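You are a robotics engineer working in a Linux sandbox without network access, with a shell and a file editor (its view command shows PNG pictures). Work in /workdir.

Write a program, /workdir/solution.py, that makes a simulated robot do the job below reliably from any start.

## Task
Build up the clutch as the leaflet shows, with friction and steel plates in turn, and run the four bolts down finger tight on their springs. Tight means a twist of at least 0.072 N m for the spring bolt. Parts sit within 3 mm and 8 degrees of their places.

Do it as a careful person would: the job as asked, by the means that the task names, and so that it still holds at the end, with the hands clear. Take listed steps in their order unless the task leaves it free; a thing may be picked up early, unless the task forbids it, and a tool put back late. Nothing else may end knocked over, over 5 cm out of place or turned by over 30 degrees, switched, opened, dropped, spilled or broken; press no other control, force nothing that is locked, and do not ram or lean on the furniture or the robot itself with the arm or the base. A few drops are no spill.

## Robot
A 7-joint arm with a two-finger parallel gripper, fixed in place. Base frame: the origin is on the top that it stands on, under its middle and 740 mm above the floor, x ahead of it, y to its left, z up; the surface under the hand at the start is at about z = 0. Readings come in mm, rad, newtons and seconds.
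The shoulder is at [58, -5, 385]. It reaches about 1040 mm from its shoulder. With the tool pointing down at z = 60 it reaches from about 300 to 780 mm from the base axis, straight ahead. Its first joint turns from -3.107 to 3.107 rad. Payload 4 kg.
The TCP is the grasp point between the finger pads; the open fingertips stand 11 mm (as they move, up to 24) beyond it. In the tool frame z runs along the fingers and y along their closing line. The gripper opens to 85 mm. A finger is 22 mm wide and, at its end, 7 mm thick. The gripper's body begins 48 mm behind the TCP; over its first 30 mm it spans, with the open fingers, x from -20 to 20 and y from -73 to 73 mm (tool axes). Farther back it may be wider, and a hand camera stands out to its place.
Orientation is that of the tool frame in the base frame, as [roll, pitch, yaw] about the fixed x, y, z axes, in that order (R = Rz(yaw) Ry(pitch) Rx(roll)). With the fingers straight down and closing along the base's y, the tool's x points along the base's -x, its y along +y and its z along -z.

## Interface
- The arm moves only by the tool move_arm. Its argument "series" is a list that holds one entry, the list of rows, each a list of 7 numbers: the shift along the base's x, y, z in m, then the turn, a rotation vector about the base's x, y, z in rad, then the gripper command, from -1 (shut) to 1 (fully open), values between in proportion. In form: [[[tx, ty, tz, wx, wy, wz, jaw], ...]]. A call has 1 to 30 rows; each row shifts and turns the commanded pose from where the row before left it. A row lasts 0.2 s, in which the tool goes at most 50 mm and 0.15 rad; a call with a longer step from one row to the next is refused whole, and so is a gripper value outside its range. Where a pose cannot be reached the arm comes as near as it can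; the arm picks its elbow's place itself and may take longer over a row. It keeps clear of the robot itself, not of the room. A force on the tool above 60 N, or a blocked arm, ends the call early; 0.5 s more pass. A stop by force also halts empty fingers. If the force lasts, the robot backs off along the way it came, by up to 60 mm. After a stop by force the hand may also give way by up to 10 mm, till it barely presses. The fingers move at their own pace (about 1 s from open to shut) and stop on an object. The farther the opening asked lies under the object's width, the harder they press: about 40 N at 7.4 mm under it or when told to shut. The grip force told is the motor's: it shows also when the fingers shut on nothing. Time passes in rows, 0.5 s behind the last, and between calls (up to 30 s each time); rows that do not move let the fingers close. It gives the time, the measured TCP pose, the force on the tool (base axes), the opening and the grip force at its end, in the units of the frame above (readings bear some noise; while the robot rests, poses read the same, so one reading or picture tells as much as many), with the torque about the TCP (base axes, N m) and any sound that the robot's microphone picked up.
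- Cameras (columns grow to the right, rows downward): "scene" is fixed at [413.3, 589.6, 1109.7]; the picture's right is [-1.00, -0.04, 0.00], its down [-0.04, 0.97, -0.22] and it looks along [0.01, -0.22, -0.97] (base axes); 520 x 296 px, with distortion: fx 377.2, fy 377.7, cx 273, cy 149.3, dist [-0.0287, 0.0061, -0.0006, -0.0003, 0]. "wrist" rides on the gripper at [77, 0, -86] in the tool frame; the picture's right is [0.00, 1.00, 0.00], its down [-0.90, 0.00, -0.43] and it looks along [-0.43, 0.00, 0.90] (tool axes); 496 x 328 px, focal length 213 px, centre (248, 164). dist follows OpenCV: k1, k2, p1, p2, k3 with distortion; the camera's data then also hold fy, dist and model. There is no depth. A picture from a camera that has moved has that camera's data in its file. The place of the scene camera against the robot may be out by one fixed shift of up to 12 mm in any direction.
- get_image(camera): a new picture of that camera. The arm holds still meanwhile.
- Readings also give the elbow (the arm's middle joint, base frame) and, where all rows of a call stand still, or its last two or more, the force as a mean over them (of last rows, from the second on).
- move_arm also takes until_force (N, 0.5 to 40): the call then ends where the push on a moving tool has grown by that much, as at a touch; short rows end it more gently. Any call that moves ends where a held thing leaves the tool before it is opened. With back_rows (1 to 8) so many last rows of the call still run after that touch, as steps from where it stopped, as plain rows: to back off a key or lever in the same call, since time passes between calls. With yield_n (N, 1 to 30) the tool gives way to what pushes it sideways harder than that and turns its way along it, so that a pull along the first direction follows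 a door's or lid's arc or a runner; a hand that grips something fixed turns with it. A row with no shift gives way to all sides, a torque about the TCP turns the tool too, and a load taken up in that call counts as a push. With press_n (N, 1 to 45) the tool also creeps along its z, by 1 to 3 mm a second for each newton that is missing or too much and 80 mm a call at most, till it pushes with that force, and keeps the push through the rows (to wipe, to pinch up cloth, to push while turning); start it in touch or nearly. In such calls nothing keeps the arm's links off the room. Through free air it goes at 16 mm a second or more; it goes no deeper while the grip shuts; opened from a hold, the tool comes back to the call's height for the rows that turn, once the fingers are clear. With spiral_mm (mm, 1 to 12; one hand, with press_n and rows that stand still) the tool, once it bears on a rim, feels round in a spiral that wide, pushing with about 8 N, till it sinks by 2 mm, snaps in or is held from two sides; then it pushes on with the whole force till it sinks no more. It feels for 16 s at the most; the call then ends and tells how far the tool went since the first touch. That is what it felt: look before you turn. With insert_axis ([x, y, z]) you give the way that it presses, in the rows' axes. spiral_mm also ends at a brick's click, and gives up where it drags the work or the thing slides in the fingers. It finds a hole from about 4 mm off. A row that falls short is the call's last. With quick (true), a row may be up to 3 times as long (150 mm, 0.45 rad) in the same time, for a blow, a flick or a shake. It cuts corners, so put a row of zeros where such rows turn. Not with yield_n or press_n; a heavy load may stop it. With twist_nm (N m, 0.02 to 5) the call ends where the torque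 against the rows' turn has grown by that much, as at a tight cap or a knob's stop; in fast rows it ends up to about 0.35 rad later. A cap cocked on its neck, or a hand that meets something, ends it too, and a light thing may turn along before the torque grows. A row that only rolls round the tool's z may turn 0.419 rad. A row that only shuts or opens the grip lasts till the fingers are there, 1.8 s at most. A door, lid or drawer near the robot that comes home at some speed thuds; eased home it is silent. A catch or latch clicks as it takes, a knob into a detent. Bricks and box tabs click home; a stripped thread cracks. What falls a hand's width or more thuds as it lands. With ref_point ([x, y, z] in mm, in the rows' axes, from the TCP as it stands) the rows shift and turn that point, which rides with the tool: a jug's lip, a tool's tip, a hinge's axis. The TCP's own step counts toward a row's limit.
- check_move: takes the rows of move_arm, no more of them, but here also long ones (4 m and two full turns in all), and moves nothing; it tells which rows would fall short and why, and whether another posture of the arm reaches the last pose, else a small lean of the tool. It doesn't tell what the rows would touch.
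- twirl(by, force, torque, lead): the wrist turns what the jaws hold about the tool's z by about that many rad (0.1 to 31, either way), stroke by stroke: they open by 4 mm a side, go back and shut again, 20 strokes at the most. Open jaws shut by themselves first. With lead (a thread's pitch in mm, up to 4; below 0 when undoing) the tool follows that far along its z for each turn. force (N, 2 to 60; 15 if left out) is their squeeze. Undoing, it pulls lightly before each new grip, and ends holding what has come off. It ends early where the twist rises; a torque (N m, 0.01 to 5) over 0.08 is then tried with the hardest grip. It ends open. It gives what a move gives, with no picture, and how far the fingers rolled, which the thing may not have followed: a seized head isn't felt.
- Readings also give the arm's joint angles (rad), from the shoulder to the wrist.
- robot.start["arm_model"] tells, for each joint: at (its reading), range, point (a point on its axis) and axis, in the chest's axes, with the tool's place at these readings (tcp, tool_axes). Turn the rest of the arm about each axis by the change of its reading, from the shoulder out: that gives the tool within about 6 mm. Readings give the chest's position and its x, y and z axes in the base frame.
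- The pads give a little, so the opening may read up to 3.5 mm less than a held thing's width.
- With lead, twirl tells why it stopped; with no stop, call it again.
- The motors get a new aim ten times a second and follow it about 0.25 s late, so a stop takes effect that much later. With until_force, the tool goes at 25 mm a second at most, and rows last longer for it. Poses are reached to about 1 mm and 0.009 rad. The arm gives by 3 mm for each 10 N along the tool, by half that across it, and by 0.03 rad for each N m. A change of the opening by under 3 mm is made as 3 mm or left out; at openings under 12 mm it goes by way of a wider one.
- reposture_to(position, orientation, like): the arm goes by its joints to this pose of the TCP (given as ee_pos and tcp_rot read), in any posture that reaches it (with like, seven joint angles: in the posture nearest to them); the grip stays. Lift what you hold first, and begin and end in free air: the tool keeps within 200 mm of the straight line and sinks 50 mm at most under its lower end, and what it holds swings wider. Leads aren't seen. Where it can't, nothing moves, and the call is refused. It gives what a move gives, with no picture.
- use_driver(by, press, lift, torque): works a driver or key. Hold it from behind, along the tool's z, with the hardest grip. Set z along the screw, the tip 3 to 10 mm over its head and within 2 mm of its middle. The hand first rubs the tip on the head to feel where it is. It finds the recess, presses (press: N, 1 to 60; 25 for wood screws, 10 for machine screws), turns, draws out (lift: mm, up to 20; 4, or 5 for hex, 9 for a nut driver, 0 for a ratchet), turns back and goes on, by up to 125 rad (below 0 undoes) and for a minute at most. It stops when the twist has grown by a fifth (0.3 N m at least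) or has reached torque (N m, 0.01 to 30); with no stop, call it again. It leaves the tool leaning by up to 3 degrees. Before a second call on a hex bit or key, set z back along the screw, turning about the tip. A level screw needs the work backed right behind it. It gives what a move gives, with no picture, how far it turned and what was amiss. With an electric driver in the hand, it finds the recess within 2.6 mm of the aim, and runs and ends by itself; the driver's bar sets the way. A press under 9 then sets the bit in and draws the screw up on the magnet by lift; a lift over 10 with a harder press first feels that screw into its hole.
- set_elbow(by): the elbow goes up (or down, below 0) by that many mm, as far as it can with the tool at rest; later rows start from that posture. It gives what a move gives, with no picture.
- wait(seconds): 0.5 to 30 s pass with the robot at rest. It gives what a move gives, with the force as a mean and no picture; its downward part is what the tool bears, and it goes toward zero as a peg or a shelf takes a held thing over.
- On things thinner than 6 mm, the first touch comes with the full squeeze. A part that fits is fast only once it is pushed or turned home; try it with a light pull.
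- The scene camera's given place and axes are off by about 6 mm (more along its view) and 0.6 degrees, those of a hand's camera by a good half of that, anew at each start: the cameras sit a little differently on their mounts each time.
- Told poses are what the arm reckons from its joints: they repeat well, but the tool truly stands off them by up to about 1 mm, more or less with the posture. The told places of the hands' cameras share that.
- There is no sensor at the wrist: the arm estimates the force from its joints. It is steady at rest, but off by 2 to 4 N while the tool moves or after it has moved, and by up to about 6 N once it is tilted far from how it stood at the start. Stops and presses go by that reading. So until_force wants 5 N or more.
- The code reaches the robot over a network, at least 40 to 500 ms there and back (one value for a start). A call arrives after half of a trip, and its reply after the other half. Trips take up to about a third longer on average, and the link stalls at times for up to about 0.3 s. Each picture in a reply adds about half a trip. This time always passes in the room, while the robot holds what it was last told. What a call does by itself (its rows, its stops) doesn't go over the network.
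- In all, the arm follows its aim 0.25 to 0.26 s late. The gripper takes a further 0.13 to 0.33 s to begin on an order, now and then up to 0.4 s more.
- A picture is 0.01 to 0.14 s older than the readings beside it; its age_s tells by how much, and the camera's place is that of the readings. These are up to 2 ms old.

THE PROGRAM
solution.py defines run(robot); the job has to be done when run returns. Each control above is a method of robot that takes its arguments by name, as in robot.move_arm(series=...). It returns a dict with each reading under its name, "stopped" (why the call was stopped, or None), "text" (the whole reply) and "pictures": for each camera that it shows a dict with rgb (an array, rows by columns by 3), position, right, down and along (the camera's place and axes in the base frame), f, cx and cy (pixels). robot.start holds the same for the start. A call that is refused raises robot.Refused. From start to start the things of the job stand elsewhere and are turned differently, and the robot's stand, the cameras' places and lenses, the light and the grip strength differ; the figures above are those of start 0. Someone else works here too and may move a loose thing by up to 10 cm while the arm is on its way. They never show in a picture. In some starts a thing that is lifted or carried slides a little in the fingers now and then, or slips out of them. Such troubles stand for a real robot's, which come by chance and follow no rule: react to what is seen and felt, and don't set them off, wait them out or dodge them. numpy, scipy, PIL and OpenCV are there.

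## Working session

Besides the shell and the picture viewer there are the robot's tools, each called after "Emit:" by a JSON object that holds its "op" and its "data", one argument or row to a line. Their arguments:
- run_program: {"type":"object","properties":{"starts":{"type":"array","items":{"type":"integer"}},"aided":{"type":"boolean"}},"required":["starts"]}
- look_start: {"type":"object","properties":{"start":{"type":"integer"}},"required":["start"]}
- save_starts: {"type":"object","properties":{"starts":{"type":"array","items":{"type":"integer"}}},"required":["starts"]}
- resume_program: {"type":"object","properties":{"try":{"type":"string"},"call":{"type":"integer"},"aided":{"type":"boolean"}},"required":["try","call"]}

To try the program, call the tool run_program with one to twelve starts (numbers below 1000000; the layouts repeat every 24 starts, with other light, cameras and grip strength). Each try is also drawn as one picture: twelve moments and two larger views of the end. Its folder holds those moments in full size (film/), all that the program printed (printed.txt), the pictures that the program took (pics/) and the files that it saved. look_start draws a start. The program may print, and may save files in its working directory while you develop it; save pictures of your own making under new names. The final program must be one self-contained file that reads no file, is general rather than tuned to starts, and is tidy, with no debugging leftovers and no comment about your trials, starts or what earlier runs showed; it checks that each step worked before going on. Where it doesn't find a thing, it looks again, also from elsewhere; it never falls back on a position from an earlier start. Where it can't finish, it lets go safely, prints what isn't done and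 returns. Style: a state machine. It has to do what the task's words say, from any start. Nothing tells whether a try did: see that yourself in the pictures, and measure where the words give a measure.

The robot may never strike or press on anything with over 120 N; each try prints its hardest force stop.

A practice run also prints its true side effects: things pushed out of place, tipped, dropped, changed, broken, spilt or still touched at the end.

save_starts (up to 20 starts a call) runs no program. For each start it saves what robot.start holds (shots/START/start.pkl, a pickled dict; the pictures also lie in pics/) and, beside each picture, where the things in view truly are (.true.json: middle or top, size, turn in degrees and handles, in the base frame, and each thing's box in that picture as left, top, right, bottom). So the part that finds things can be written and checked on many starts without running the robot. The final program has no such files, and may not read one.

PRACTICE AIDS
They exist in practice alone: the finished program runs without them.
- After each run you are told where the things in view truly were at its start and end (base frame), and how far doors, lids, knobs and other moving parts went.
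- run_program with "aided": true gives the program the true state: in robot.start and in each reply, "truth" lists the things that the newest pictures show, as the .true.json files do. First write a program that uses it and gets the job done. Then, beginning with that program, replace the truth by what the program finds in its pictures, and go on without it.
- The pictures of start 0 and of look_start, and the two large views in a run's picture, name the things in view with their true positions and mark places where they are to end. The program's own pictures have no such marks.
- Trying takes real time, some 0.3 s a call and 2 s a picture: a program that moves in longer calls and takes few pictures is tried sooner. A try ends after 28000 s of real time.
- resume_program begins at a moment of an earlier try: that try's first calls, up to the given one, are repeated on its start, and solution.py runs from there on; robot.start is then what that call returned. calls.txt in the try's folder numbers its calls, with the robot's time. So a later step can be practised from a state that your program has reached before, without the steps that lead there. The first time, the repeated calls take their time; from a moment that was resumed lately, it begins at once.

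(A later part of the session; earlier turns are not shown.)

```bash
cd /workdir && cat src/e_parts.py src/f_bench.py
```

```text
# ---------------------------------------------------------------------------------------------
# The loose parts: their shapes and colours, and how they are found in pictures
# ---------------------------------------------------------------------------------------------

def greyish(picture):
    return ramp(picture.warm, 0.12, 0.24) * ramp(picture.warm, 0.62, 0.48)


def brownish(picture):
    return ramp(picture.warm, 0.4, 0.6) * ramp(picture.red, 0.85, 0.7)


def bluish(picture):
    return ramp(picture.warm, -0.1, -0.32)


def with_glare(picture, share):
    """Adds to a colour's share the small washed-out spots that border on it."""
    count, spots, stats, _ = cv2.connectedComponentsWithStats(np.uint8(picture.smooth[..., 0] > 235))
    rim = cv2.dilate(share, np.ones((5, 5))) > 0.5
    own = (np.bincount(spots[rim], minlength=count) > 0.1 * stats[:, 4]) & (stats[:, 4] < 1200)
    return np.maximum(share, own[spots] & (spots > 0))


def brassy(picture):
    share = np.maximum(ramp(picture.yellow - 1.3 * picture.red, 0.06, 0.26),
                       ramp(picture.yellow, 0.6, 0.75) * ramp(picture.red, 0.5, 0.42))
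    share *= ramp(picture.yellow, 0.15, 0.35)
    shine = ramp(picture.bright, 0.5, 0.8) * ramp(picture.yellow, 0.2, 0.3)
    return with_glare(picture, np.maximum(share, shine * (cv2.dilate(share, np.ones((3, 3))) > 0.5)))


def coppery(picture):
    return with_glare(picture, ramp(picture.yellow - 0.2 * picture.red, 0.14, 0.34) * ramp(picture.red, 0.2, 0.42)
                      * ramp(picture.yellow - 1.3 * picture.red, 0.25, 0.1))


def grey_or_red(picture):
    return np.maximum(greyish(picture), ramp(picture.red - picture.yellow, 0.03, 0.12))


def off_mat(picture):
    return np.maximum(ramp(np.abs(picture.warm), 0.12, 0.26), ramp(picture.red, 0.1, 0.2))


@dataclass(eq=False)
class Kind:
    """A kind of part. All are turned about their own z; drums are (radius, low, high[, bore])."""
    name: str
    count: int
    drums: list
    colour: callable
    rests: tuple = (0,)                      # the tilts, in degrees, at which it lies still
    circles: Outline = None                  # edges that are the same at any turn about z
    marks: Outline = None                    # edges that show the turn
    repeats: int = 1                         # how often they repeat round z

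    @property
    def radius(self):
        return max(drum[0] for drum in self.drums)

    @property
    def middle(self):
        return UP * (self.drums[0][1] + self.drums[-1][2]) / 2

    @property
    def outline(self):
        return self.circles if self.marks is None else self.circles + self.marks

    def pieces(self, sunk=False):
        """Convex pieces for its patch of colour, which is a little smaller than the part.

        The foot of a part that is sunk in a hole is left out.
        """
        ends = self.drums[0][1] + 1.0, self.drums[-1][2] - 0.5
        return [Tube(NO_SHIFT, radius - 0.6, *np.clip((low, high), *ends)).pieces()[0]
                for radius, low, high in (self.drums[1:] if sunk else self.drums)]

    def points(self):
        return np.vstack([piece for solid in self.solids(NO_SHIFT) for piece in solid.pieces()])

    def resting(self, place, R, floor):
        """Its pose with its origin over a place when it rests on a level floor."""
        return Pose(vec(*place[:2], floor - (self.points() @ R[2]).min()), R)

    def solids(self, pose):
        return [Tube(pose, *drum) for drum in self.drums]

    def own_hiders(self, pose):
        return [Tube(pose, 16, 7, 17)] if self is PRESSURE else []


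def tab(inner, outer, half, z):
    return (stroke((inner, -half, z), (outer, -half, z), 3) + stroke((outer, half, z), (inner, half, z), 3)
            + stroke((outer, -half, z), (outer, half, z), 4))


FRICTION = Kind("friction plate", 4, [(55.8, 0, 3, 45), (61.7, 0, 3, 55)], brownish,
                circles=arc(45.9, 3, 64), repeats=8,
                marks=(tab(56.5, 62.2, 6.1, 2.3) + arc(55.85, 3, 6, 0.14, PI / 4 - 0.14)).repeated(8))
STEEL = Kind("steel plate", 3, [(55.5, 0, 2, 42)], greyish,
             circles=arc(55.5, 2, 72, wall=2), repeats=12,
             marks=(arc(44.6, 2, 3, -0.09, 0.09, -2) + arc(42, 2, 3, 0.15, PI / 6 - 0.15, -2)
                    + stroke((42.4, 5, 2), (43.8, 5, 2), 1)
                    + stroke((42.4, -5, 2), (43.8, -5, 2), 1)).repeated(12))
PRESSURE = Kind("pressure plate", 1, [(55, 0, 6.3), (16.6, 6.3, 18.3)], greyish,
                circles=arc(55, 6.3, 72, wall=6.3) + arc(16.6, 18.3, 24) + arc(13.3, 18.3, 24),
                marks=arc(6.1, 5.5, 16, centre=POSTS[0][:2]).repeated(4), repeats=4)
BEARING = Kind("release bearing", 1, [(13, 0, 8)], grey_or_red,
               circles=arc(13, 8, 32, wall=8) + arc(10.64, 8, 32) + arc(7.23, 8, 24) + arc(4.9, 8, 16))
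PIN = Kind("lifter pin", 1, [(4.2, 0, 14.5), (7.5, 14.5, 23)], coppery, rests=(0, 77, 90, 180))
SPRING = Kind("spring", 4, [(8.5, 0, 27)], bluish, rests=(0, 90))
BOLT = Kind("bolt", 4, [(2.8, -13, 0), (9.5, 0, 1.2), (6.6, 1.2, 10)], brassy, rests=(0, 61, 110, 180))
RINGS = (FRICTION, STEEL)
PLATES = RINGS + (PRESSURE,)
KINDS = PLATES + (BEARING, SPRING, BOLT, PIN)


@dataclass(eq=False)
class Part:
    kind: Kind
    pose: Pose
    measured: bool = False                   # False while only its middle is roughly known
    fitted: bool = False
    tight: bool = False
    failures: int = 0
    shunned: list = field(default_factory=list)      # turns of the tool whose grips have failed

    @property
    def middle(self):
        return self.pose(self.kind.middle)

    def sits_at(self, pose):
        """Whether a pose found for it is the one that it should have. A bolt's height is free."""
        return (pose is not None and flat_distance(pose(self.kind.middle), self.middle) < 3
                and pose.tilt < (0.06 if self.kind in PLATES else 0.14)
                and (self.kind is BOLT or -3 < pose.p[2] - self.pose.p[2] < 2.4))

    def solids(self):
        if self.measured or self.kind in PLATES:
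            return self.kind.solids(self.pose)
        return [Tube(Pose(self.middle), 13, -13, 13)]


def spot_plates(kind, pictures, centre, half):
    """Scores and middles of what looks like plates of a kind."""
    def template(x, y):
        r = np.hypot(x, y)
        if kind is PRESSURE:
            return [(r < 52, 1.0), ((r > 60) & (r < 72), -1.0)]
        return [((r > 46) & (r < 54), 1.0), ((r > 25) & (r < 39), -0.7), ((r > 62) & (r < 72), -0.5)]

    found = []
    for height in (3, 14):
        grid = Grid(centre, half, 2.5, height + kind.middle[2])
        found += grid.matches(grid.mosaic(pictures, kind.colour)[0], template, 75, [0], 8, 30)
    return [(score, pose.p) for score, pose in found]


def spot_small(kind, pictures, hiders, heights):
    """Scores and middles of lone patches of a kind's colour that the pictures agree on."""
    shares = [cv2.GaussianBlur(kind.colour(picture) * picture.free, (0, 0), 1.0) for picture in pictures]
    circle = heading(np.arange(12) * PI / 6)[:, :2]

    def scores(picture, share, places):
        size = picture.focal[0] * (kind.radius + 1) / np.maximum(picture.camera.local(places)[:, 2], 50)
        inner, outer = (sample(share, picture.project(places)[:, None] + k * size[:, None, None] * circle)
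                        for k in (0.55, 2.1))
        return inner.mean(1) - 0.5 * (outer.mean(1) + outer.max(1))

    places = []
    for picture, share in zip(pictures, shares):
        rays = picture.rays(np.argwhere(share > 0.3)[:, ::-1])
        rays = rays[rays[:, 2] < -0.35]
        on_table = picture.camera.p + rays * ((15 - picture.camera.p[2]) / rays[:, 2:])
        score = scores(picture, share, on_table)
        for k in strongest(score, on_table, 20, 30, least=0.12):
            places += [picture.camera.p + rays[k] * (z - picture.camera.p[2]) / rays[k, 2] for z in heights]
    if not places:
        return []
    places, total, weight = np.array(places), 0.0, 0.15
    for picture, share in zip(pictures, shares):
        trust = picture.sees(places, hiders) * np.minimum(
            1, (350 / np.linalg.norm(places - picture.camera.p, axis=1)) ** 3)
        total, weight = total + trust * scores(picture, share, places), weight + trust
    return list(zip(total / weight - 0.001 * places[:, 2], places))


def strongest(scores, places, apart, count, least):
    """The indices of the best scores whose places lie apart."""
    scores, found = np.array(scores, float), []
    while len(found) < count and len(scores) and scores.max() > least:
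        found.append(int(scores.argmax()))
        scores[flat_distance(places, places[found[-1]]) < apart] = -9
    return found


def sweep_plate(kind, pictures, place, count):
    """Rough poses, the likeliest first, of a plate that may lie aslant or high up near a place."""
    cell, rim, layers = 3.0, 20, 44
    ticks = cell * np.arange(-58, 59)
    cells = np.stack(np.meshgrid(place[0] + ticks, place[1] + ticks, cell * np.arange(layers), indexing="ij"), -1)
    views = [(picture.project(cells).astype(np.float32), *picture.edge_planes()) for picture in pictures]
    colour = sum(sample(kind.colour(picture) * picture.free, uv) for picture, (uv, *_) in zip(pictures, views))

    @functools.cache
    def edges_along(way):
        matches = [(plain * ramp(np.abs(normal @ unit(np.float32(way))), 0.35, 0.15), uv) for uv, plain, normal in views]
        return np.uint8(30 * sum(sample(cv2.blur(cv2.dilate(match, np.ones((3, 3))), (3, 3)), uv) for match, uv in matches))

    top = kind.drums[0][2]
    edges = arc(55.6, 0, 40) + (arc(kind.drums[0][3] + 1, 0, 32) if kind in RINGS else arc(15, 12, 12))
    face, colour, found = arc(50, 0, 24).points, np.uint8(30 * colour), []
    for lean in (vec(x + y % 2 / 2, 0.87 * y, 0) * 0.15 for x in range(-9, 9) for y in range(-9, 10)):
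        R, low = rot(lean), int(np.ceil(56 * np.sin(np.linalg.norm(lean)) / cell))
        if np.linalg.norm(lean) > 1.15:
            continue
        ways = np.round(3 * edges.tangents @ R.T * np.sign(edges.tangents @ R[0] + 1e-9)[:, None])
        score = np.zeros(np.subtract(cells.shape[:3], (2 * rim, 2 * rim, 2 * max(low, 4))), np.uint16)
        corners = np.round(np.vstack([edges.points, face]) @ R.T / cell + (rim, rim, low)).astype(int)
        for volume, corner in zip([*map(edges_along, map(tuple, ways))] + [colour] * len(face), corners):
            score += volume[tuple(map(slice, corner, corner + score.shape))]
        for _ in range(3):
            k = np.array(np.unravel_index(score.argmax(), score.shape))
            found.append((int(score.max()), Pose(cells[tuple(k + (rim, rim, low))] - top * R[:, 2], R)))
            score[tuple(map(slice, np.maximum(k - 4, 0), k + 5))] = 0
    poses = []
    for _, pose in sorted(found, key=lambda item: -item[0]):
        if all(np.linalg.norm(pose.offset_from(other) * [1, 1, 1, 50, 50, 0]) > 13 for other in poses):
            poses.append(pose)
    return poses[:count]


def trim_flat(kind, pictures, pose, hiders, loose=1):
    """Moves a flat part onto its edges from a rough pose; returns the pose and the share that fits."""
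    lean = 0.12 * loose * (kind is not BEARING)
    pose, _ = fit_outline(pictures, kind.circles, pose, freedoms((6, 6, 6 * loose, lean, lean, 0)),
                          (7, 5, 4, 3, 2) if lean else (2,), lambda _: hiders)
    if kind.marks is not None:
        poses = [pose.turned(turn) for turn in np.arange(-PI / kind.repeats, PI / kind.repeats, 0.015)]
        pose = poses[scan_outline(pictures, kind.marks, poses, lambda _: hiders).argmax()]
    free = freedoms((4, 4, 4 * loose, lean, lean, 0.06 * (kind is not BEARING)))
    return fit_outline(pictures, kind.outline, pose, free, (2.5, 2, 1.5, 1.5), lambda at: hiders + kind.own_hiders(at))


def fit_edges(kind, pictures, middle, hiders, floors=()):
    """The pose of a flat part near a place and the share of its edges that fit.

    Lying level on one of the floors, given by their heights, counts as the likelier pose.
    """
    height, fits = middle[2] - kind.middle[2], []
    starts = [(height + rise, 1) for rise in (0, -5, 5)] + [(z, 0) for z in floors if abs(z - height) < 10]
    for z, loose in starts:
        pose = slide_outline(pictures, kind.circles, level(*middle[:2], z), 9, 1.5, lambda _: hiders)
        pose, share = trim_flat(kind, pictures, pose, hiders, loose)
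        fits.append((share - 0.1 * loose, pose, share))
    return max(fits, key=lambda fit: fit[0])[1:]


def fit_small(kind, pictures, middle, hiders, alike, floors):
    """The pose of a small part near a place and how well its silhouette fits.

    It is set down on one of the floors, given by their heights, if it is near enough to one.
    Where two ways of lying fit about as well, two pictures are not taken to be enough.
    """
    patches = [Patch(picture, middle, 19, kind.colour, hiders, alike) for picture in pictures]
    fits = []
    for tilt in np.radians(kind.rests):
        lying, sunk = 0.1 < tilt < 3, kind is BOLT and tilt == 0
        pieces = kind.pieces(sunk)
        centre = UP * (3 if sunk else 1) if kind is BOLT else kind.middle
        turns = [rot_z(yaw) @ rot_y(tilt) for yaw in np.arange(0, 2 * PI if lying else 0.1, PI / 9)]
        poses = sorted((Pose(middle - R @ centre, R) for R in turns),
                       key=lambda pose: -sum(patch.overlap(pieces, pose) for patch in patches))
        for pose in poses[:1] + [other for other in poses if other.axis @ poses[0].axis < 0.4][:1]:
            pose, quality = fit_silhouette(patches, pieces, pose, freedoms((6, 6, 6, 0, 0, 0.6 * lying)))
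            lowest = pose.p[2] if sunk else pose(kind.points())[:, 2].min()
            gap = min((floor - lowest for floor in floors if floor > 15 or not sunk), key=abs, default=99)
            if abs(gap) < 3:
                pose, quality = fit_silhouette(patches, pieces, pose.shifted(gap * UP),
                                               freedoms((4, 4, 0, 0, 0, 0.3 * lying)))
            fits.append((pose, quality - 0.08 * (abs(gap) >= 3)))
    pose, quality = max(fits, key=lambda fit: fit[1])
    doubtful = any(other.axis @ pose.axis < 0.85 and score > quality - 0.05 for other, score in fits)
    return pose, 0.0 if doubtful and len(pictures) < 3 and kind is not SPRING else quality


def refit(kind, pictures, pose, free, hiders, alike, sunk=False):
    """A part's pose trimmed to some pictures, and how well it fits."""
    if kind.circles is None:
        patches = [Patch(picture, pose(kind.middle), 19, kind.colour, hiders, alike) for picture in pictures]
        return fit_silhouette(patches, kind.pieces(sunk), pose, free)
    return fit_outline(pictures, kind.outline, pose, free, (5, 4, 3, 2, 1.5),
                       lambda at: hiders + kind.own_hiders(at))


def ring_colour(kind, pictures, pose, hiders):
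    """How much of the visible face of a ring at a pose is of the ring's colour."""
    face = pose(np.vstack([radius * heading(np.arange(60) * PI / 30) for radius in (48, 52)]) + 2 * kind.middle)
    shares = np.concatenate([picture.at(kind.colour(picture), face)[picture.sees(face, hiders)]
                             for picture in pictures])
    return float(shares.sum() / max(len(shares), 10))


# ---------------------------------------------------------------------------------------------
# What is known of the bench
# ---------------------------------------------------------------------------------------------

STATION_HALF = 490.0                         # from the basket to the next work place, either way


def basket_solids(pose):
    corners = [Tube(pose @ level(66 * x, 60 * y), 6.5, 0, 12.5) for x in (-1, 1) for y in (-1, 1)]
    return ([Box(pose, (*BASE_HALF, BASE_TOP + 1)), Tube(pose, 69, 0, 19), Tube(pose, 61.5, 0, FLANGE_TOP),
             Tube(pose, 61.5, 0, RIM_TOP, 58.9), Tube(pose, 44, 0, HUB_TOP)] + corners
            + [Tube(pose @ level(*post[:2]), 5.5, 0, POST_TOP) for post in POSTS])


class Bench:
    """The fixed things and the parts. In the basket's frame the leaflet stands toward -y."""

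    def __init__(self, headroom):
        self.basket = self.leaflet = self.block = None
        self.parts = []
        self.headroom = headroom             # the hand stays above this until the bench is known
        self.overview = []                   # pictures that show the whole station
        self.rests = []                      # places on the rails where rings have lain
        self.empty = []                      # (kind, place) where a close look found no such part

    def loose(self, *kinds):
        return [part for part in self.parts if part.kind in (kinds or KINDS) and not part.fitted]

    def fitted(self, *kinds):
        return [part for part in self.parts if part.kind in (kinds or KINDS) and part.fitted]

    def missing(self, kind):
        return kind.count - sum(part.kind is kind for part in self.parts)

    def block_solid(self):
        return Box(self.block, (*BLOCK_HALF, BLOCK_TOP))

    def move_block(self, pose):
        """Takes note of a new place of the block, and of what stands on it."""
        for part in self.loose():
            if not part.measured and self.block_solid().distance(part.middle - 20 * UP) < 0 < part.middle[2] - 15:
                part.pose = pose @ self.block.inverse @ part.pose
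        self.block = pose

    def fixtures(self):
        found = basket_solids(self.basket)
        found.append(leaflet_solid(self.basket @ level(0, -150), 90) if self.leaflet is None
                     else leaflet_solid(self.leaflet))
        if self.block is not None:
            found.append(self.block_solid())
            found += [Tube(self.block @ level(x, -23), 6, 0, 27) for x in (-92, -46, 0, 46)]
        return found

    def surroundings(self):
        """Room that is kept clear: behind the leaflet, and over the neighbouring work places."""
        zones = [Box(self.basket @ level(0, -845), (3000, 500, 3000))]
        for side in (-1, 1):
            zones += [Box(self.basket @ level(side * (start + 500), front - 500), (500, 500, height))
                      for start, front, height in ((STATION_HALF, 500, 25), (STATION_HALF, -30, 105),
                                                   (STATION_HALF + 120, -130, 290))]
        return zones

    def things(self, but=None):
        return self.fixtures() + [solid for part in self.parts if part is not but for solid in part.solids()]

    def obstacles(self, but=None):
        """All that the arm must not touch."""
        return STAND + self.surroundings() + self.things(but)

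    def airspace(self, but=None):
        """The obstacles for free travel, with a layer over the bench for what is not known."""
        layer = Tube(level(*SHOULDER[:2]), 3000, 0, self.headroom, 200 if self.headroom > 150 else -1e3)
        return [layer] + (STAND if self.basket is None else self.obstacles(but))

    def hiders(self, place, but=None):
        """The solids near a place that may hide it, shrunk a little so as not to hide too much."""
        return [Shrunk(solid, 0.7) for solid in self.things(but) if solid.distance(place) < 130]

    def clutch_hiders(self, but):
        """What stands up from the basket and may hide its edges or a part in it."""
        return basket_hiders(self.basket) + [Shrunk(solid, 0.7) for part in self.fitted()
                                             if part is not but and part.kind not in RINGS
                                             for solid in part.solids()]

    def alike(self, part):
        """The solids whose colour may be taken for that of a part."""
        kinds = (FRICTION, BOLT) if part.kind is PIN else (part.kind,)
        others = [other for other in self.parts if other.kind in kinds and other is not part and other.measured
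                  and not (other.fitted and other.kind in RINGS)]
        return [self.block_solid()] * (part.kind is PIN) + [solid for other in others for solid in other.solids()]

    def is_another(self, part, place):
        """Whether a place found for a part is that of another of its sort."""
        sort = RINGS if part.kind in RINGS else (part.kind,)
        return any(other is not part and other.kind in sort and (other.measured or part.kind in RINGS)
                   and np.linalg.norm(other.middle - place) < 9 for other in self.parts)

    def candidates(self, kind, pictures):
        """Parts that the pictures suggest and that are not yet known, the likeliest first."""
        hiders = [Tube(self.basket, 61, 0, 40), Tube(self.basket, 61, 0, RIM_TOP, 59),
                  leaflet_solid(self.leaflet)]
        if kind in PLATES:
            found = spot_plates(kind, pictures, self.basket.p, STATION_HALF + 130)
        else:
            found = spot_small(kind, pictures, hiders, (4, 10, 18, 24, 33, 50, 70))
        if kind is BEARING:
            found.append((0.9, self.block((92, -23, 24))))
        apart = 40 if kind in PLATES else 14
        rivals = [part.middle for part in self.parts if part.kind is kind
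                  or part.kind not in PLATES and kind not in PLATES]
        if kind in RINGS:
            rivals += [self.basket.p] + [part.middle for part in self.loose(*RINGS)]
        rivals += [place for other, place in self.empty if other is kind]
        found = [(score - 0.3 * (abs(self.basket.local(place)[0]) > STATION_HALF), place)
                 for score, place in found
                 if clearance(STAND + hiders, place[None], table=False) > 0
                 and abs(self.basket.local(place)[0]) < STATION_HALF + 100
                 and all(flat_distance(place, other) > apart for other in rivals)]
        ranked = []
        for k in strongest([f[0] for f in found], np.array([f[1] for f in found]), apart, kind.count + 3, 0.2):
            score, place = found[k]
            part = Part(kind, Pose(place - kind.middle))
            if kind.circles is not None:
                near = sorted((picture for picture in pictures if picture.sees(place, hiders)),
                              key=lambda picture: np.linalg.norm(picture.camera.p - place))[:3]
                pose, share = fit_edges(kind, near, place, hiders) if near else (None, 0.0)
                if share < 0.45:
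                    continue
                score *= share
                part.pose = pose if kind in PLATES else part.pose
            ranked.append((score, part))
        return [part for _, part in sorted(ranked, key=lambda item: -item[0])]

    def take_stock(self, pictures, kinds=KINDS):
        for kind in kinds:
            if pictures and self.missing(kind):
                self.parts += self.candidates(kind, pictures)[:self.missing(kind)]

    def floors(self, kind, place):
        """The heights of the level tops at a place on which a part may lie."""
        tops = [(Box(self.basket, (*BASE_HALF, 1)), BASE_TOP + 1), (self.block_solid(), BLOCK_TOP)]
        tops += [(Tube(self.basket, 50, 0, 1), PLATE_SEAT + 5.5)] * len(self.fitted(PRESSURE))
        return [0] + [RAIL_TOP] * (kind in PLATES) + [
            top for solid, top in tops if solid.distance(place * [1, 1, 0]) < 8]

    def measure(self, part, pictures):
        """Fits a part to close pictures of its place; tells whether it is there."""
        kind, place = part.kind, part.middle
        hiders = self.hiders(place, part)
        if kind in PLATES:
            found = [(score, at) for score, at in spot_plates(kind, pictures, place, 120) if score > 0.2]
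        else:
            found = spot_small(kind, pictures, hiders, np.arange(2, max(45, place[2] + 25), 3))
        found = [(score - flat_distance(at, place) / 150, at) for score, at in found
                 if flat_distance(at, place) < 25 and (kind in PLATES or not self.is_another(part, at))]
        spot = max(found, key=lambda item: item[0])[1] if found else place
        if kind.circles is None:
            pose, quality = fit_small(kind, pictures, spot, hiders, self.alike(part), self.floors(kind, spot))
        else:
            pose, quality = fit_edges(kind, pictures, spot, hiders, self.floors(kind, spot))
            if quality < 0.6 and found:
                pose, quality = max((pose, quality), fit_edges(kind, pictures, place, hiders, self.floors(kind, place)),
                                    key=lambda fit: fit[1])
            if kind in RINGS and flat_distance(pose.p, self.basket.p) < 30:
                quality = min(quality, ring_colour(kind, pictures, pose, self.clutch_hiders(part)))
        note("measure", kind.name, len(pictures), quality, self.basket.local(pose(kind.middle)), np.degrees(pose.tilt))
        if quality > 0.52:
            part.pose, part.measured = pose, True
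            if kind in RINGS and pose.p[2] == RAIL_TOP and all(flat_distance(pose.p, p) > 60 for p in self.rests):
                self.rests.append(pose.p)
        return quality > 0.52

    def measure_aslant(self, part, pictures):
        """Looks for a plate that leans on something or hangs on the basket; tells whether it is there."""
        kind, best = part.kind, 0.5
        hiders = [Shrunk(solid, 1.5) for solid in self.fixtures()]
        for rough in sweep_plate(kind, pictures, part.middle, 14):
            pose, share = trim_flat(kind, pictures, rough, hiders)
            rim = pose(55 * heading(TURNS) + UP)
            colour = ring_colour(kind, pictures, pose, hiders)
            note("aslant", share, colour, self.basket.local(pose.p), np.degrees(pose.tilt), clearance(hiders, rim))
            if (share > best and colour > 0.6 and clearance(hiders, rim) > -2.5
                    and not self.is_another(part, pose(kind.middle))):
                part.pose, part.measured, best = pose, True, share
        return best > 0.5

    def find_on_seat(self, part, pictures):
        """The pose of a part on or above the seat that it was put on, or None if it is not there."""
        kind = part.kind
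        hiders = self.clutch_hiders(part)
        fits = [refit(kind, pictures, part.pose.shifted(rise * UP), freedoms((2, 2, 3, 0.05, 0.05, 0.03)),
                      hiders, self.alike(part), kind in (PIN, BOLT)) for rise in (0, 4, 9, 15, 24)]
        if kind is FRICTION:
            fits.append(fit_edges(kind, pictures, self.basket.p + (RIM_TOP + 1) * UP, hiders))
        if kind is BEARING:
            fits.append(fit_edges(kind, pictures, part.middle + 4 * UP, hiders))
        pose, quality = max(fits, key=lambda fit: fit[1])
        note("seat", kind.name, quality, ring_colour(kind, pictures, pose, hiders) if kind in RINGS else 0, pose.offset_from(part.pose))
        if kind in RINGS:
            return pose if quality > 0.4 and ring_colour(kind, pictures, pose, hiders) > 0.55 else None
        return pose if quality > (0.55 if kind is PRESSURE else 0.48) else None

    def clutter(self, pictures, place):
        """The low things near a place, such as rails, that are not among the known solids."""
        grid = Grid(place, 110, 1.5, 10)
        known = [solid for solid in self.things() if solid.distance(place) < 220]
        free = marked = np.zeros(grid.points.shape[:2], bool)
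        for picture in pictures:
            seen = picture.at(picture.free * ~picture.cover(known, 2), grid.points) > 0.99
            other = picture.at(off_mat(picture), grid.points) > 0.5
            free, marked = free | seen & ~other, marked | seen & other
        marked = ndimage.binary_opening(marked & ~free, np.ones((2, 2)))
        return Clutter(grid.points[0, 0], grid.cell, marked, RAIL_TOP + 0.5)

    def free_spots(self, radius, near, but=None):
        """Places on the bare mat with room all round and in easy reach, the best first."""
        grid = Grid(self.basket.p, STATION_HALF, 5.0, 0)
        other, seen = grid.mosaic(self.overview, off_mat)
        room = grid.cell * ndimage.distance_transform_edt(np.pad(seen & (other < 0.5), 1))[1:-1, 1:-1]
        places, room = grid.points[::2, ::2].reshape(-1, 3), room[::2, ::2].ravel()
        for part in self.loose():
            if part is not but:
                room = np.minimum(room, flat_distance(places, part.middle) - part.kind.radius - 5)
        tall = clearance(STAND + [leaflet_solid(self.leaflet), Tube(self.basket, 62, 0, 90)],
                         places[:, None] + 60 * UP, table=False)
        cost = (np.maximum(0, np.abs(flat_distance(places, SHOULDER) - 460) - 60) / 100
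                + flat_distance(places, near) / 400 + np.maximum(0, 170 - tall) / 60
                + np.maximum(0, radius + 30 - room) / 40)
        return places[strongest(np.where(room > radius, -cost, -9), places, 70, 4, -8)]
```

```bash
cd /workdir && cat src/g_eyes.py src/h_plan.py
```

```text
# ---------------------------------------------------------------------------------------------
# Looking
# ---------------------------------------------------------------------------------------------

class Eyes:
    """Aims the hand camera, and fills the bench with what it sees."""

    def __init__(self, arm, bench):
        self.arm, self.bench = arm, bench
        self.mount = NO_SHIFT                # where the hand camera is, from where it is told to be
        self.mat = None
        self.offsets = []                    # the camera's told places on the tool

    def snap(self):
        """A picture. The tool's pose comes from the camera's, as the last reading may be older."""
        data = self.arm.robot.get_image(camera="wrist")["pictures"]["wrist"]
        camera = told_camera(data)
        self.offsets.append((self.arm.pose.inverse @ camera).offset_from(CAMERA_ON_TOOL))
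        tool = camera @ CAMERA_ON_TOOL.nudged(np.median(self.offsets, 0)).inverse
        return Picture(data, self.mount, tool, self.arm.opening, self.mat)

    @staticmethod
    def aim(target, distance, yaw, slant):
        """The tool's pose for a view toward yaw, slant off the vertical, clear of the fingers."""
        R = rot_z(yaw) @ rot_y(0.33 - slant) @ tool_down(0)
        sight = heading(yaw) * np.sin(slant) - UP * np.cos(slant)
        return Pose(target - distance * sight - R @ CAMERA_ON_TOOL.p, R)

    def look(self, target, distance, slant=0.2, yaw=None, hiders=(), unlike=()):
        """Takes a picture of a place, from as near to the wished view as the arm can get.

        The view is not blocked by the hiders, and differs from those of the pictures in unlike.
        """
        arm, solids, views = self.arm, self.arm.solids(), []
        for way, lean, span in itertools.product(np.arange(16) * PI / 8 + (yaw or 0.0),
                                                 np.arange(-0.35, 1.0, 0.15), (1.0, 1.2, 1.5)):
            pose = self.aim(target, span * distance, way, lean)
            sight = unit(pose(CAMERA_ON_TOOL.p) - target)
            cost = 1.5 * abs(abs(lean) - slant) + 0.3 * (lean < 0) + 2.5 * (span - 1)
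            cost += 0 if yaw is None else abs(wrap(way - yaw))
            cost += 0.15 * angle_between(pose.R, arm.pose.R)
            cost += sum(3 * max(0, 1.3 * slant - np.arccos(min(1, sight @ unit(other.camera.p - target))))
                        for other in unlike)
            views.append((cost, pose))
        way = np.linspace(0, 1, 40)[4:, None]
        ranked = []
        for cost, pose in sorted(views, key=lambda view: view[0]):
            if len(ranked) >= 4 and cost > min(item[0] for item in ranked):
                break
            if (arm.hand_gaps(pose.p[None], pose.R[None], solids)[0] < 8 or 0 > clearance(
                    list(hiders) + STAND, target + way * (pose(CAMERA_ON_TOOL.p) - target), 6, False)):
                continue
            best = arm.choose(pose, solids, arm.joints)
            if best:
                ranked.append((cost + 0.5 * best[0], pose))
        for _, pose in sorted(ranked, key=lambda item: item[0])[:4]:
            try:
                arm.travel(pose)
            except NoWay:
                continue
            return self.snap()
        raise NoWay("no view of a place")

    def look_round(self, views):
        """Pictures for those of the views, given as arguments of look, that can be had."""
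        pictures = []
        for view in views:
            try:
                pictures.append(self.look(*view))
            except NoWay:
                continue
        return pictures

    def find_basket(self):
        """Finds the basket and returns a picture of it from above."""
        scene = Picture(self.arm.robot.get_image(camera="scene")["pictures"]["scene"])
        places = [pose.p for pose in sorted(spot_baskets(scene), key=lambda pose: pose.p[0] < 150)]
        places += [SHOULDER * [1, 1, 0] + 470 * heading(turn) for turn in (0, 0.6, -0.6, 1.2, -1.2)]
        for place in places:
            for picture in self.look_round([(place, 440, 0.1)]):
                basket = locate_basket(picture, place)
                if basket is None:
                    continue
                self.mat = mat_colour(picture, basket)
                picture.set_mat(self.mat)
                scene.set_mat(mat_colour(scene, basket))
                self.bench.basket = face_leaflet([picture, scene], basket)
                if self.bench.basket is not None:
                    return picture
        raise Trouble("the clutch basket was not found")

    def learn_station(self):
        """Finds the fixed things, and the error of the hand camera's mount by views of the basket."""
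        bench = self.bench
        pictures = [self.find_basket()]
        bench.headroom = 110
        outward = bearing_of(bench.basket.p - SHOULDER)
        for height, distance, views in ((50, 300, ((0.45, 1), (0.45, -1), (0.45, 0))),
                                        (70, 190, ((0.5, 1), (0.5, -1), (0.5, 0), (0.1, 0)))):
            pictures += self.look_round((bench.basket.p + height * UP, distance, slant,
                                         outward + side * PI / 2, bench.fixtures()[-1:])
                                        for slant, side in views)
            bench.basket, share, self.mount = calibrate(pictures, bench.basket, self.mount)
            bench.leaflet = locate_leaflet(pictures, bench.basket)
            bench.headroom = 90
        if share < 0.5:
            raise Trouble("the basket could not be measured")
        bench.overview = pictures + self.survey()
        bench.leaflet = locate_leaflet(bench.overview, bench.basket)
        if bench.leaflet is None:
            raise Trouble("the leaflet was not found")
        bench.block = locate_block(bench.overview, bench.basket.p, STATION_HALF, bench.fixtures())
        if bench.block is None:
            raise Trouble("the spring block was not found")
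        bench.take_stock(bench.overview)
        bench.headroom = 24

    def survey(self, radius=300, turn=0.0):
        """Pictures of the whole station."""
        hiders = [leaflet_solid(self.bench.leaflet or self.bench.basket @ level(0, -158))]
        places = [self.bench.basket(radius * heading(turn + k * PI / 4)) for k in range(5)]
        if flat_distance(places[0], self.arm.pose.p) > flat_distance(places[-1], self.arm.pose.p):
            places.reverse()
        return self.look_round((place, 400, 0.2, None, hiders) for place in places)

    def look_about(self, place):
        """Pictures from three sides of the bench round a place."""
        pictures, leaflet = [], [leaflet_solid(self.bench.leaflet)]
        for _ in range(3):
            pictures += self.look_round([(place, 270, 0.4, None, leaflet, pictures)])
        return pictures

    def follow_block(self):
        """Finds the block again, as it is light and may have been pushed."""
        bench = self.bench
        hiders = basket_solids(bench.basket) + [leaflet_solid(bench.leaflet)]
        pictures = self.look_round([(bench.block.p + BLOCK_TOP * UP, 280, 0.2, None, hiders)])
        pose, share = fit_outline(pictures, BLOCK_OUTLINE, bench.block, freedoms((3, 3, 0, 0, 0, 0.03)),
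                                  (4, 3, 2, 1.5), lambda _: hiders)
        note("block", share, pose.offset_from(bench.block))
        if share < 0.5:
            pictures += self.survey()
            pose = locate_block(pictures, bench.basket.p, STATION_HALF, hiders) if pictures else None
            note("block anew", pose and pose.offset_from(bench.block))
        if pose is not None:
            bench.move_block(pose)

    def inspect(self, part, yaw=None):
        """Measures a part in close pictures and returns them, or None if it is not there."""
        bench, pictures = self.bench, []
        distance, slant = (215, 0.35) if part.kind in PLATES else (165, 0.62)
        for count in (0, 2, 3, 2):
            hiders = bench.hiders(part.middle, part)
            blocking = [solid for solid in hiders if solid.distance(part.middle + 30 * UP) < 60]
            target = part.middle + 4 * UP
            while clearance(blocking, target[None] + 15 * UP, table=False) < 0:
                target = target + 10 * UP
            pictures.append(self.look(target, distance, slant, None if pictures else yaw, blocking, pictures))
            if count and bench.measure(part, pictures[-count:]):
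                return pictures
        return pictures if part.kind in PLATES and bench.measure_aslant(part, pictures) else None

    def verify(self, part):
        """The pose of a part on or above its seat, or None. In doubt it takes a second look."""
        pictures, leaflet = [], [leaflet_solid(self.bench.leaflet)]
        for _ in range(2):
            for _ in range(2):
                pictures.append(self.look(part.middle, 170, 0.5, None, leaflet, pictures))
            pose = self.bench.find_on_seat(part, pictures[-2:])
            if part.sits_at(pose):
                break
        return pose

    def drift(self, picture, name, held):
        """How far the basket or the block seems shifted as the arm stands now."""
        bench = self.bench
        if name not in ("basket", "block"):
            return NO_SHIFT
        pose, outline = (bench.basket, BASKET_OUTLINE) if name == "basket" else (bench.block, BLOCK_OUTLINE)
        hiders = bench.clutch_hiders(held) + held.kind.solids(held.pose)
        for span in (0, 24 if name == "block" else 6):
            start = slide_outline([picture], outline, pose, span, 1.5, lambda _: hiders)
            found, share = fit_outline([picture], outline, start, freedoms((2, 2, 2, 0, 0, 0.01 + span / 400)),
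                                       (3, 2, 1.5, 1.5), lambda _: hiders)
            note("drift", share, found.offset_from(pose))
            if share > 0.45:
                if span and name == "block":
                    bench.move_block(level(*found.p[:2], 0, found.yaw))
                return found @ pose.inverse
        return NO_SHIFT


# ---------------------------------------------------------------------------------------------
# Planning how a part is held and where it is let go
# ---------------------------------------------------------------------------------------------

MOST_LEAN = np.radians(51)
HOVER = 36.0                                 # the hand stops this far above a grip to look
LET_GO = 4.0                                 # the jaws open by this much to let go
ROLLS = (0.0, 0.17, 0.3)


@dataclass
class Pinch:
    """A place to hold a part: the pads close along the y of a frame given in the part's own."""
    frame: Pose
    width: float
    depth: float                             # how far the fingertips should reach past its origin
    cost: float = 0.0
    sure: bool = True                        # False if the part may turn as the jaws shut


def wall_pinch(radius, angle, z, width, cost=0.0, roll=0.0):
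    """A pinch across a ring's wall. With a roll the hand leans out, which lets the arm reach farther."""
    frame = Pose(radius * heading(angle) + z * UP, rot_z(angle - PI / 2) @ rot(vec(-roll, 0, 0)))
    return Pinch(frame, width * np.cos(roll) + 2 * z * np.sin(roll), 7.5, cost + 4 * roll)


def rough_pinches(part):
    """Pinches across a small part from any side, to lift it out of a tight place."""
    points, pinches = part.pose(part.kind.points()), []
    for yaw in TURNS[:1 if abs(part.pose.axis[2]) > 0.97 else 12]:
        across = Pose(part.middle, rot_z(yaw)).local(points)
        low, high = across.min(0), across.max(0)
        frame = Pose(part.middle, rot_z(yaw)) @ Pose((low + high) / 2)
        pinches.append(Pinch(part.pose.inverse @ frame, high[1] - low[1], 7.0, sure=False))
    return pinches


HEAD_PINCH = Pinch(level(0, 0, 5.2), 11.0, 3.2)
PINCHES = {
    FRICTION: [wall_pinch(*wall, roll) for roll in ROLLS
               for wall in ((49.7, PI / 8, 1.5, 11.7, 0.0), (52.6, 0.0, 1.5, 17.5, 0.5))],
    STEEL: [wall_pinch(48.5, PI / 12, 1.0, 14.0, 0.1)]
    + [wall_pinch(48.0, 0.0, 1.0, 14.5, 0.0, roll) for roll in ROLLS],
    PRESSURE: [Pinch(level(0, 0, 14.5), 33.2, 5.0)],
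    BEARING: [Pinch(level(0, 0, 6.0), 26.0, 3.0)],
    PIN: [Pinch(level(0, 0, 18.8), 15.0, 5.0), Pinch(level(0, 0, 5.0), 8.4, 5.0, 0.5)],
    SPRING: [Pinch(level(0, 0, 19.0), 17.0, 7.0)],
    BOLT: [Pinch(level(0, 0, 0.6), 19.0, 7.0)],
}


@dataclass
class Target:
    """Where a part may be put, as poses that are all as good, and what that asks of the grip."""
    name: str
    poses: list
    drop: float                              # how far above it the part may be let go
    top: float                               # the height of the things round it
    lean: float = MOST_LEAN
    pinches: list = None
    snug: bool = False                       # whether it may have to be felt for
    press: float = 0.0                       # how far the hand aims beyond it, to be sure of a touch
    fall: float = 0.0                        # how far the part slides on by itself


@dataclass
class Grip:
    pinch: Pinch
    hold: Pose                               # the tool in the part's frame
    start: Pose                              # the part, turned about its z to suit the hold
    gape: float                              # the opening before the jaws shut


def lean_of(R):
    """How far the fingers point away from straight down."""
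    return np.arccos(np.clip(-R[..., 2, 2], -1, 1))


class Planner:
    """Finds the cheapest way to take a part and put it on a target."""

    def __init__(self, arm, bench, part, clutter=()):
        self.arm, self.part = arm, part
        self.solids = bench.obstacles(part) + list(clutter)
        self.reach_costs = {}
        self.work = 0                        # tool poses that have been tried against the solids

    def reach_cost(self, tool):
        """How awkward it is for the arm to come down to a pose; infinite if it cannot."""
        key = tuple(np.round(np.r_[tool.p / 12, 40 * tool.R[:, 1:].ravel()]))
        if key not in self.reach_costs:
            cost, near = np.inf, self.arm.joints
            above = self.arm.choose(tool.shifted((HOVER + 12) * UP), self.solids, near)
            if above:
                below = self.arm.choose(tool, self.solids, above[1])
                if below and np.abs(below[1] - above[1]).max() < 0.7:
                    cost = 0.4 * (above[0] + below[0])
            self.reach_costs[key] = cost
        return self.reach_costs[key]

    def gaps(self, tools, openings, rise=0.0, extra=()):
        """For each tool pose, the least gap round the fingers and that round the rest of the hand."""
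        p, R = np.array([tool.p for tool in tools]) + rise * UP, np.array([tool.R for tool in tools])
        self.work += len(tools) + 4
        tips, balls = p + 10 * R[:, :, 2], hand_balls(openings[-1])
        fingers = np.vstack([finger_points(round(opening)) for opening in openings])
        near = [solid for solid in self.solids + list(extra) if solid.distance(tips).min() < 55]
        body = clearance(self.solids, p[:, None] + np.einsum("nij,kj->nki", R, balls[:, :3]), balls[:, 3])
        return clearance(near, p[:, None] + np.einsum("nij,kj->nki", R, fingers)), body

    def cheapest(self, tools, costs):
        """The least total cost among the tool poses, with its index."""
        best = np.inf, None
        for k in np.argsort(costs):
            if costs[k] >= best[0]:
                break
            best = min(best, (costs[k] + self.reach_cost(tools[k]), k), key=lambda item: item[0])
        return best

    def best_grip(self, pinch, hold):
        """The cost and the grip that suit a hold best."""
        kind, pose = self.part.kind, self.part.pose
        turns = (np.arange(kind.repeats) * 2 * PI / kind.repeats if kind.marks is not None
                 else TURNS if abs(pose.axis[2]) > 0.97 else [0.0])
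        starts = [start for start in map(pose.turned, turns)
                  if np.linalg.norm(start(hold((0, 0, -WRIST))) - SHOULDER) < UPPER_ARM + FOREARM - 7]
        tools, best = [start @ hold for start in starts], (np.inf, None)
        for spare, penalty in ((10, 0.0), (6, 0.5)):
            if best[0] <= penalty or not starts:
                break
            openings = (pinch.width + 2, pinch.width + spare)
            fingers, body = self.gaps(tools, openings)
            costs = np.where((fingers > 0.5) & (body > 3), penalty, np.inf)
            if np.isfinite(costs).any():
                aside, _ = self.gaps(tools, openings, 4.0)
                costs += 0.3 * np.maximum(0, 4 - aside) + 0.04 * np.maximum(0, 15 - body)
                costs += [sum(angle_between(tool.R, R) < 0.5 for R in self.part.shunned) for tool in tools]
                if kind in PLATES:
                    costs += [3 * max(0, lean_of(tool.R) - lean_of(hold.R) - 0.15) ** 2 for tool in tools]
                cost, k = self.cheapest(tools, costs)
                if cost < best[0]:
                    best = cost, Grip(pinch, hold, starts[k], pinch.width + spare)
        return best

    def rises(self, pinch, hold, goals, drop):
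        """For each goal, how far above it the hand is clear enough to let go."""
        tools = [goal @ hold for goal in goals]
        openings = (pinch.width, pinch.width + LET_GO)
        rises, open_ones = np.full(len(tools), np.inf), np.arange(len(tools))
        rise = 0.0
        while rise <= drop and len(open_ones):
            fingers, body = self.gaps([tools[k] for k in open_ones], openings, rise)
            short = np.maximum(1.0 - fingers, 5.0 - body)
            rises[open_ones[short <= 0]] = rise
            open_ones = open_ones[short > 0]
            rise += max(0.5, short[short > 0].min(initial=99))
        return rises

    def best_goal(self, pinch, hold, target):
        """The cost, and the pose on the target with the height above it, that suit a hold best."""
        goals = [goal for goal in target.poses if lean_of(goal.R @ hold.R) < target.lean + 0.02]
        if not goals:
            return np.inf, None
        rises = self.rises(pinch, hold, goals, target.drop)
        if not np.isfinite(rises).any():
            return np.inf, None
        tools = [(goal @ hold).shifted(min(rise, target.drop) * UP) for goal, rise in zip(goals, rises)]
        _, body = self.gaps(tools, (pinch.width,))
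        cost, k = self.cheapest(tools, 0.06 * rises + 0.04 * np.maximum(0, 15 - body))
        return cost, None if k is None else (goals[k], rises[k])

    def holds(self, target):
        """Pinches with tool poses in the part's frame, each with a cost, the cheapest first."""
        kind, pose, found = self.part.kind, self.part.pose, []
        goals = np.array([goal.R for goal in target.poses])
        own = kind.solids(NO_SHIFT)[:1 if kind in PLATES else 3]
        for pinch, lean, flip in itertools.product(target.pinches or PINCHES[kind],
                                                   np.radians(np.arange(-50, 51, 5)), (0, PI)):
            if not pinch.sure and round(np.degrees(lean)) % 15:
                continue
            upward = pose.R[2] @ pinch.frame.R
            slope = np.arctan2(upward[0], upward[2]) if upward[2] < 0.97 and kind not in PLATES else 0.0
            R = pinch.frame.R @ rot_y(lean + slope) @ tool_down(flip)
            last = lean_of(goals @ R).min()
            if last > target.lean + 0.01:
                continue
            depths = [*np.arange(pinch.depth, 1, -1.5)] + [pinch.frame.p[2] - 0.6] * (kind in RINGS)
            asides = (0, -4, 4, -7, 7) if abs(lean) > 0.25 and kind not in PLATES else (0,)
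            for depth, aside in itertools.product(depths, asides):
                hold = Pose(pinch.frame.p + R @ (aside, 0, depth - finger_reach(pinch.width)), R)
                if clearance(own, hold(finger_points(round(pinch.width + 6))), table=False) > 0.3:
                    cost = pinch.cost + lean ** 2 + last ** 2 + 0.3 * abs(lean) + 0.07 * abs(aside)
                    cost += 4 * (1 / depth - 1 / pinch.depth) + 0.06 * (pinch.depth - depth)
                    found.append((cost, pinch, hold))
        return sorted(found, key=lambda item: item[0])

    def plan(self, target):
        """The best grip for putting the part on a target, or None."""
        best, self.work = (np.inf, None), 0
        for cost, pinch, hold in self.holds(target):
            if cost + 0.4 >= best[0] or self.work > (30000 if best[1] is None else 6000):
                break
            taking, grip = self.best_grip(pinch, hold)
            if cost + taking < best[0]:
                total = cost + taking + self.best_goal(pinch, hold, target)[0]
                best = min(best, (total, grip), key=lambda item: item[0])
        return best[1]
```

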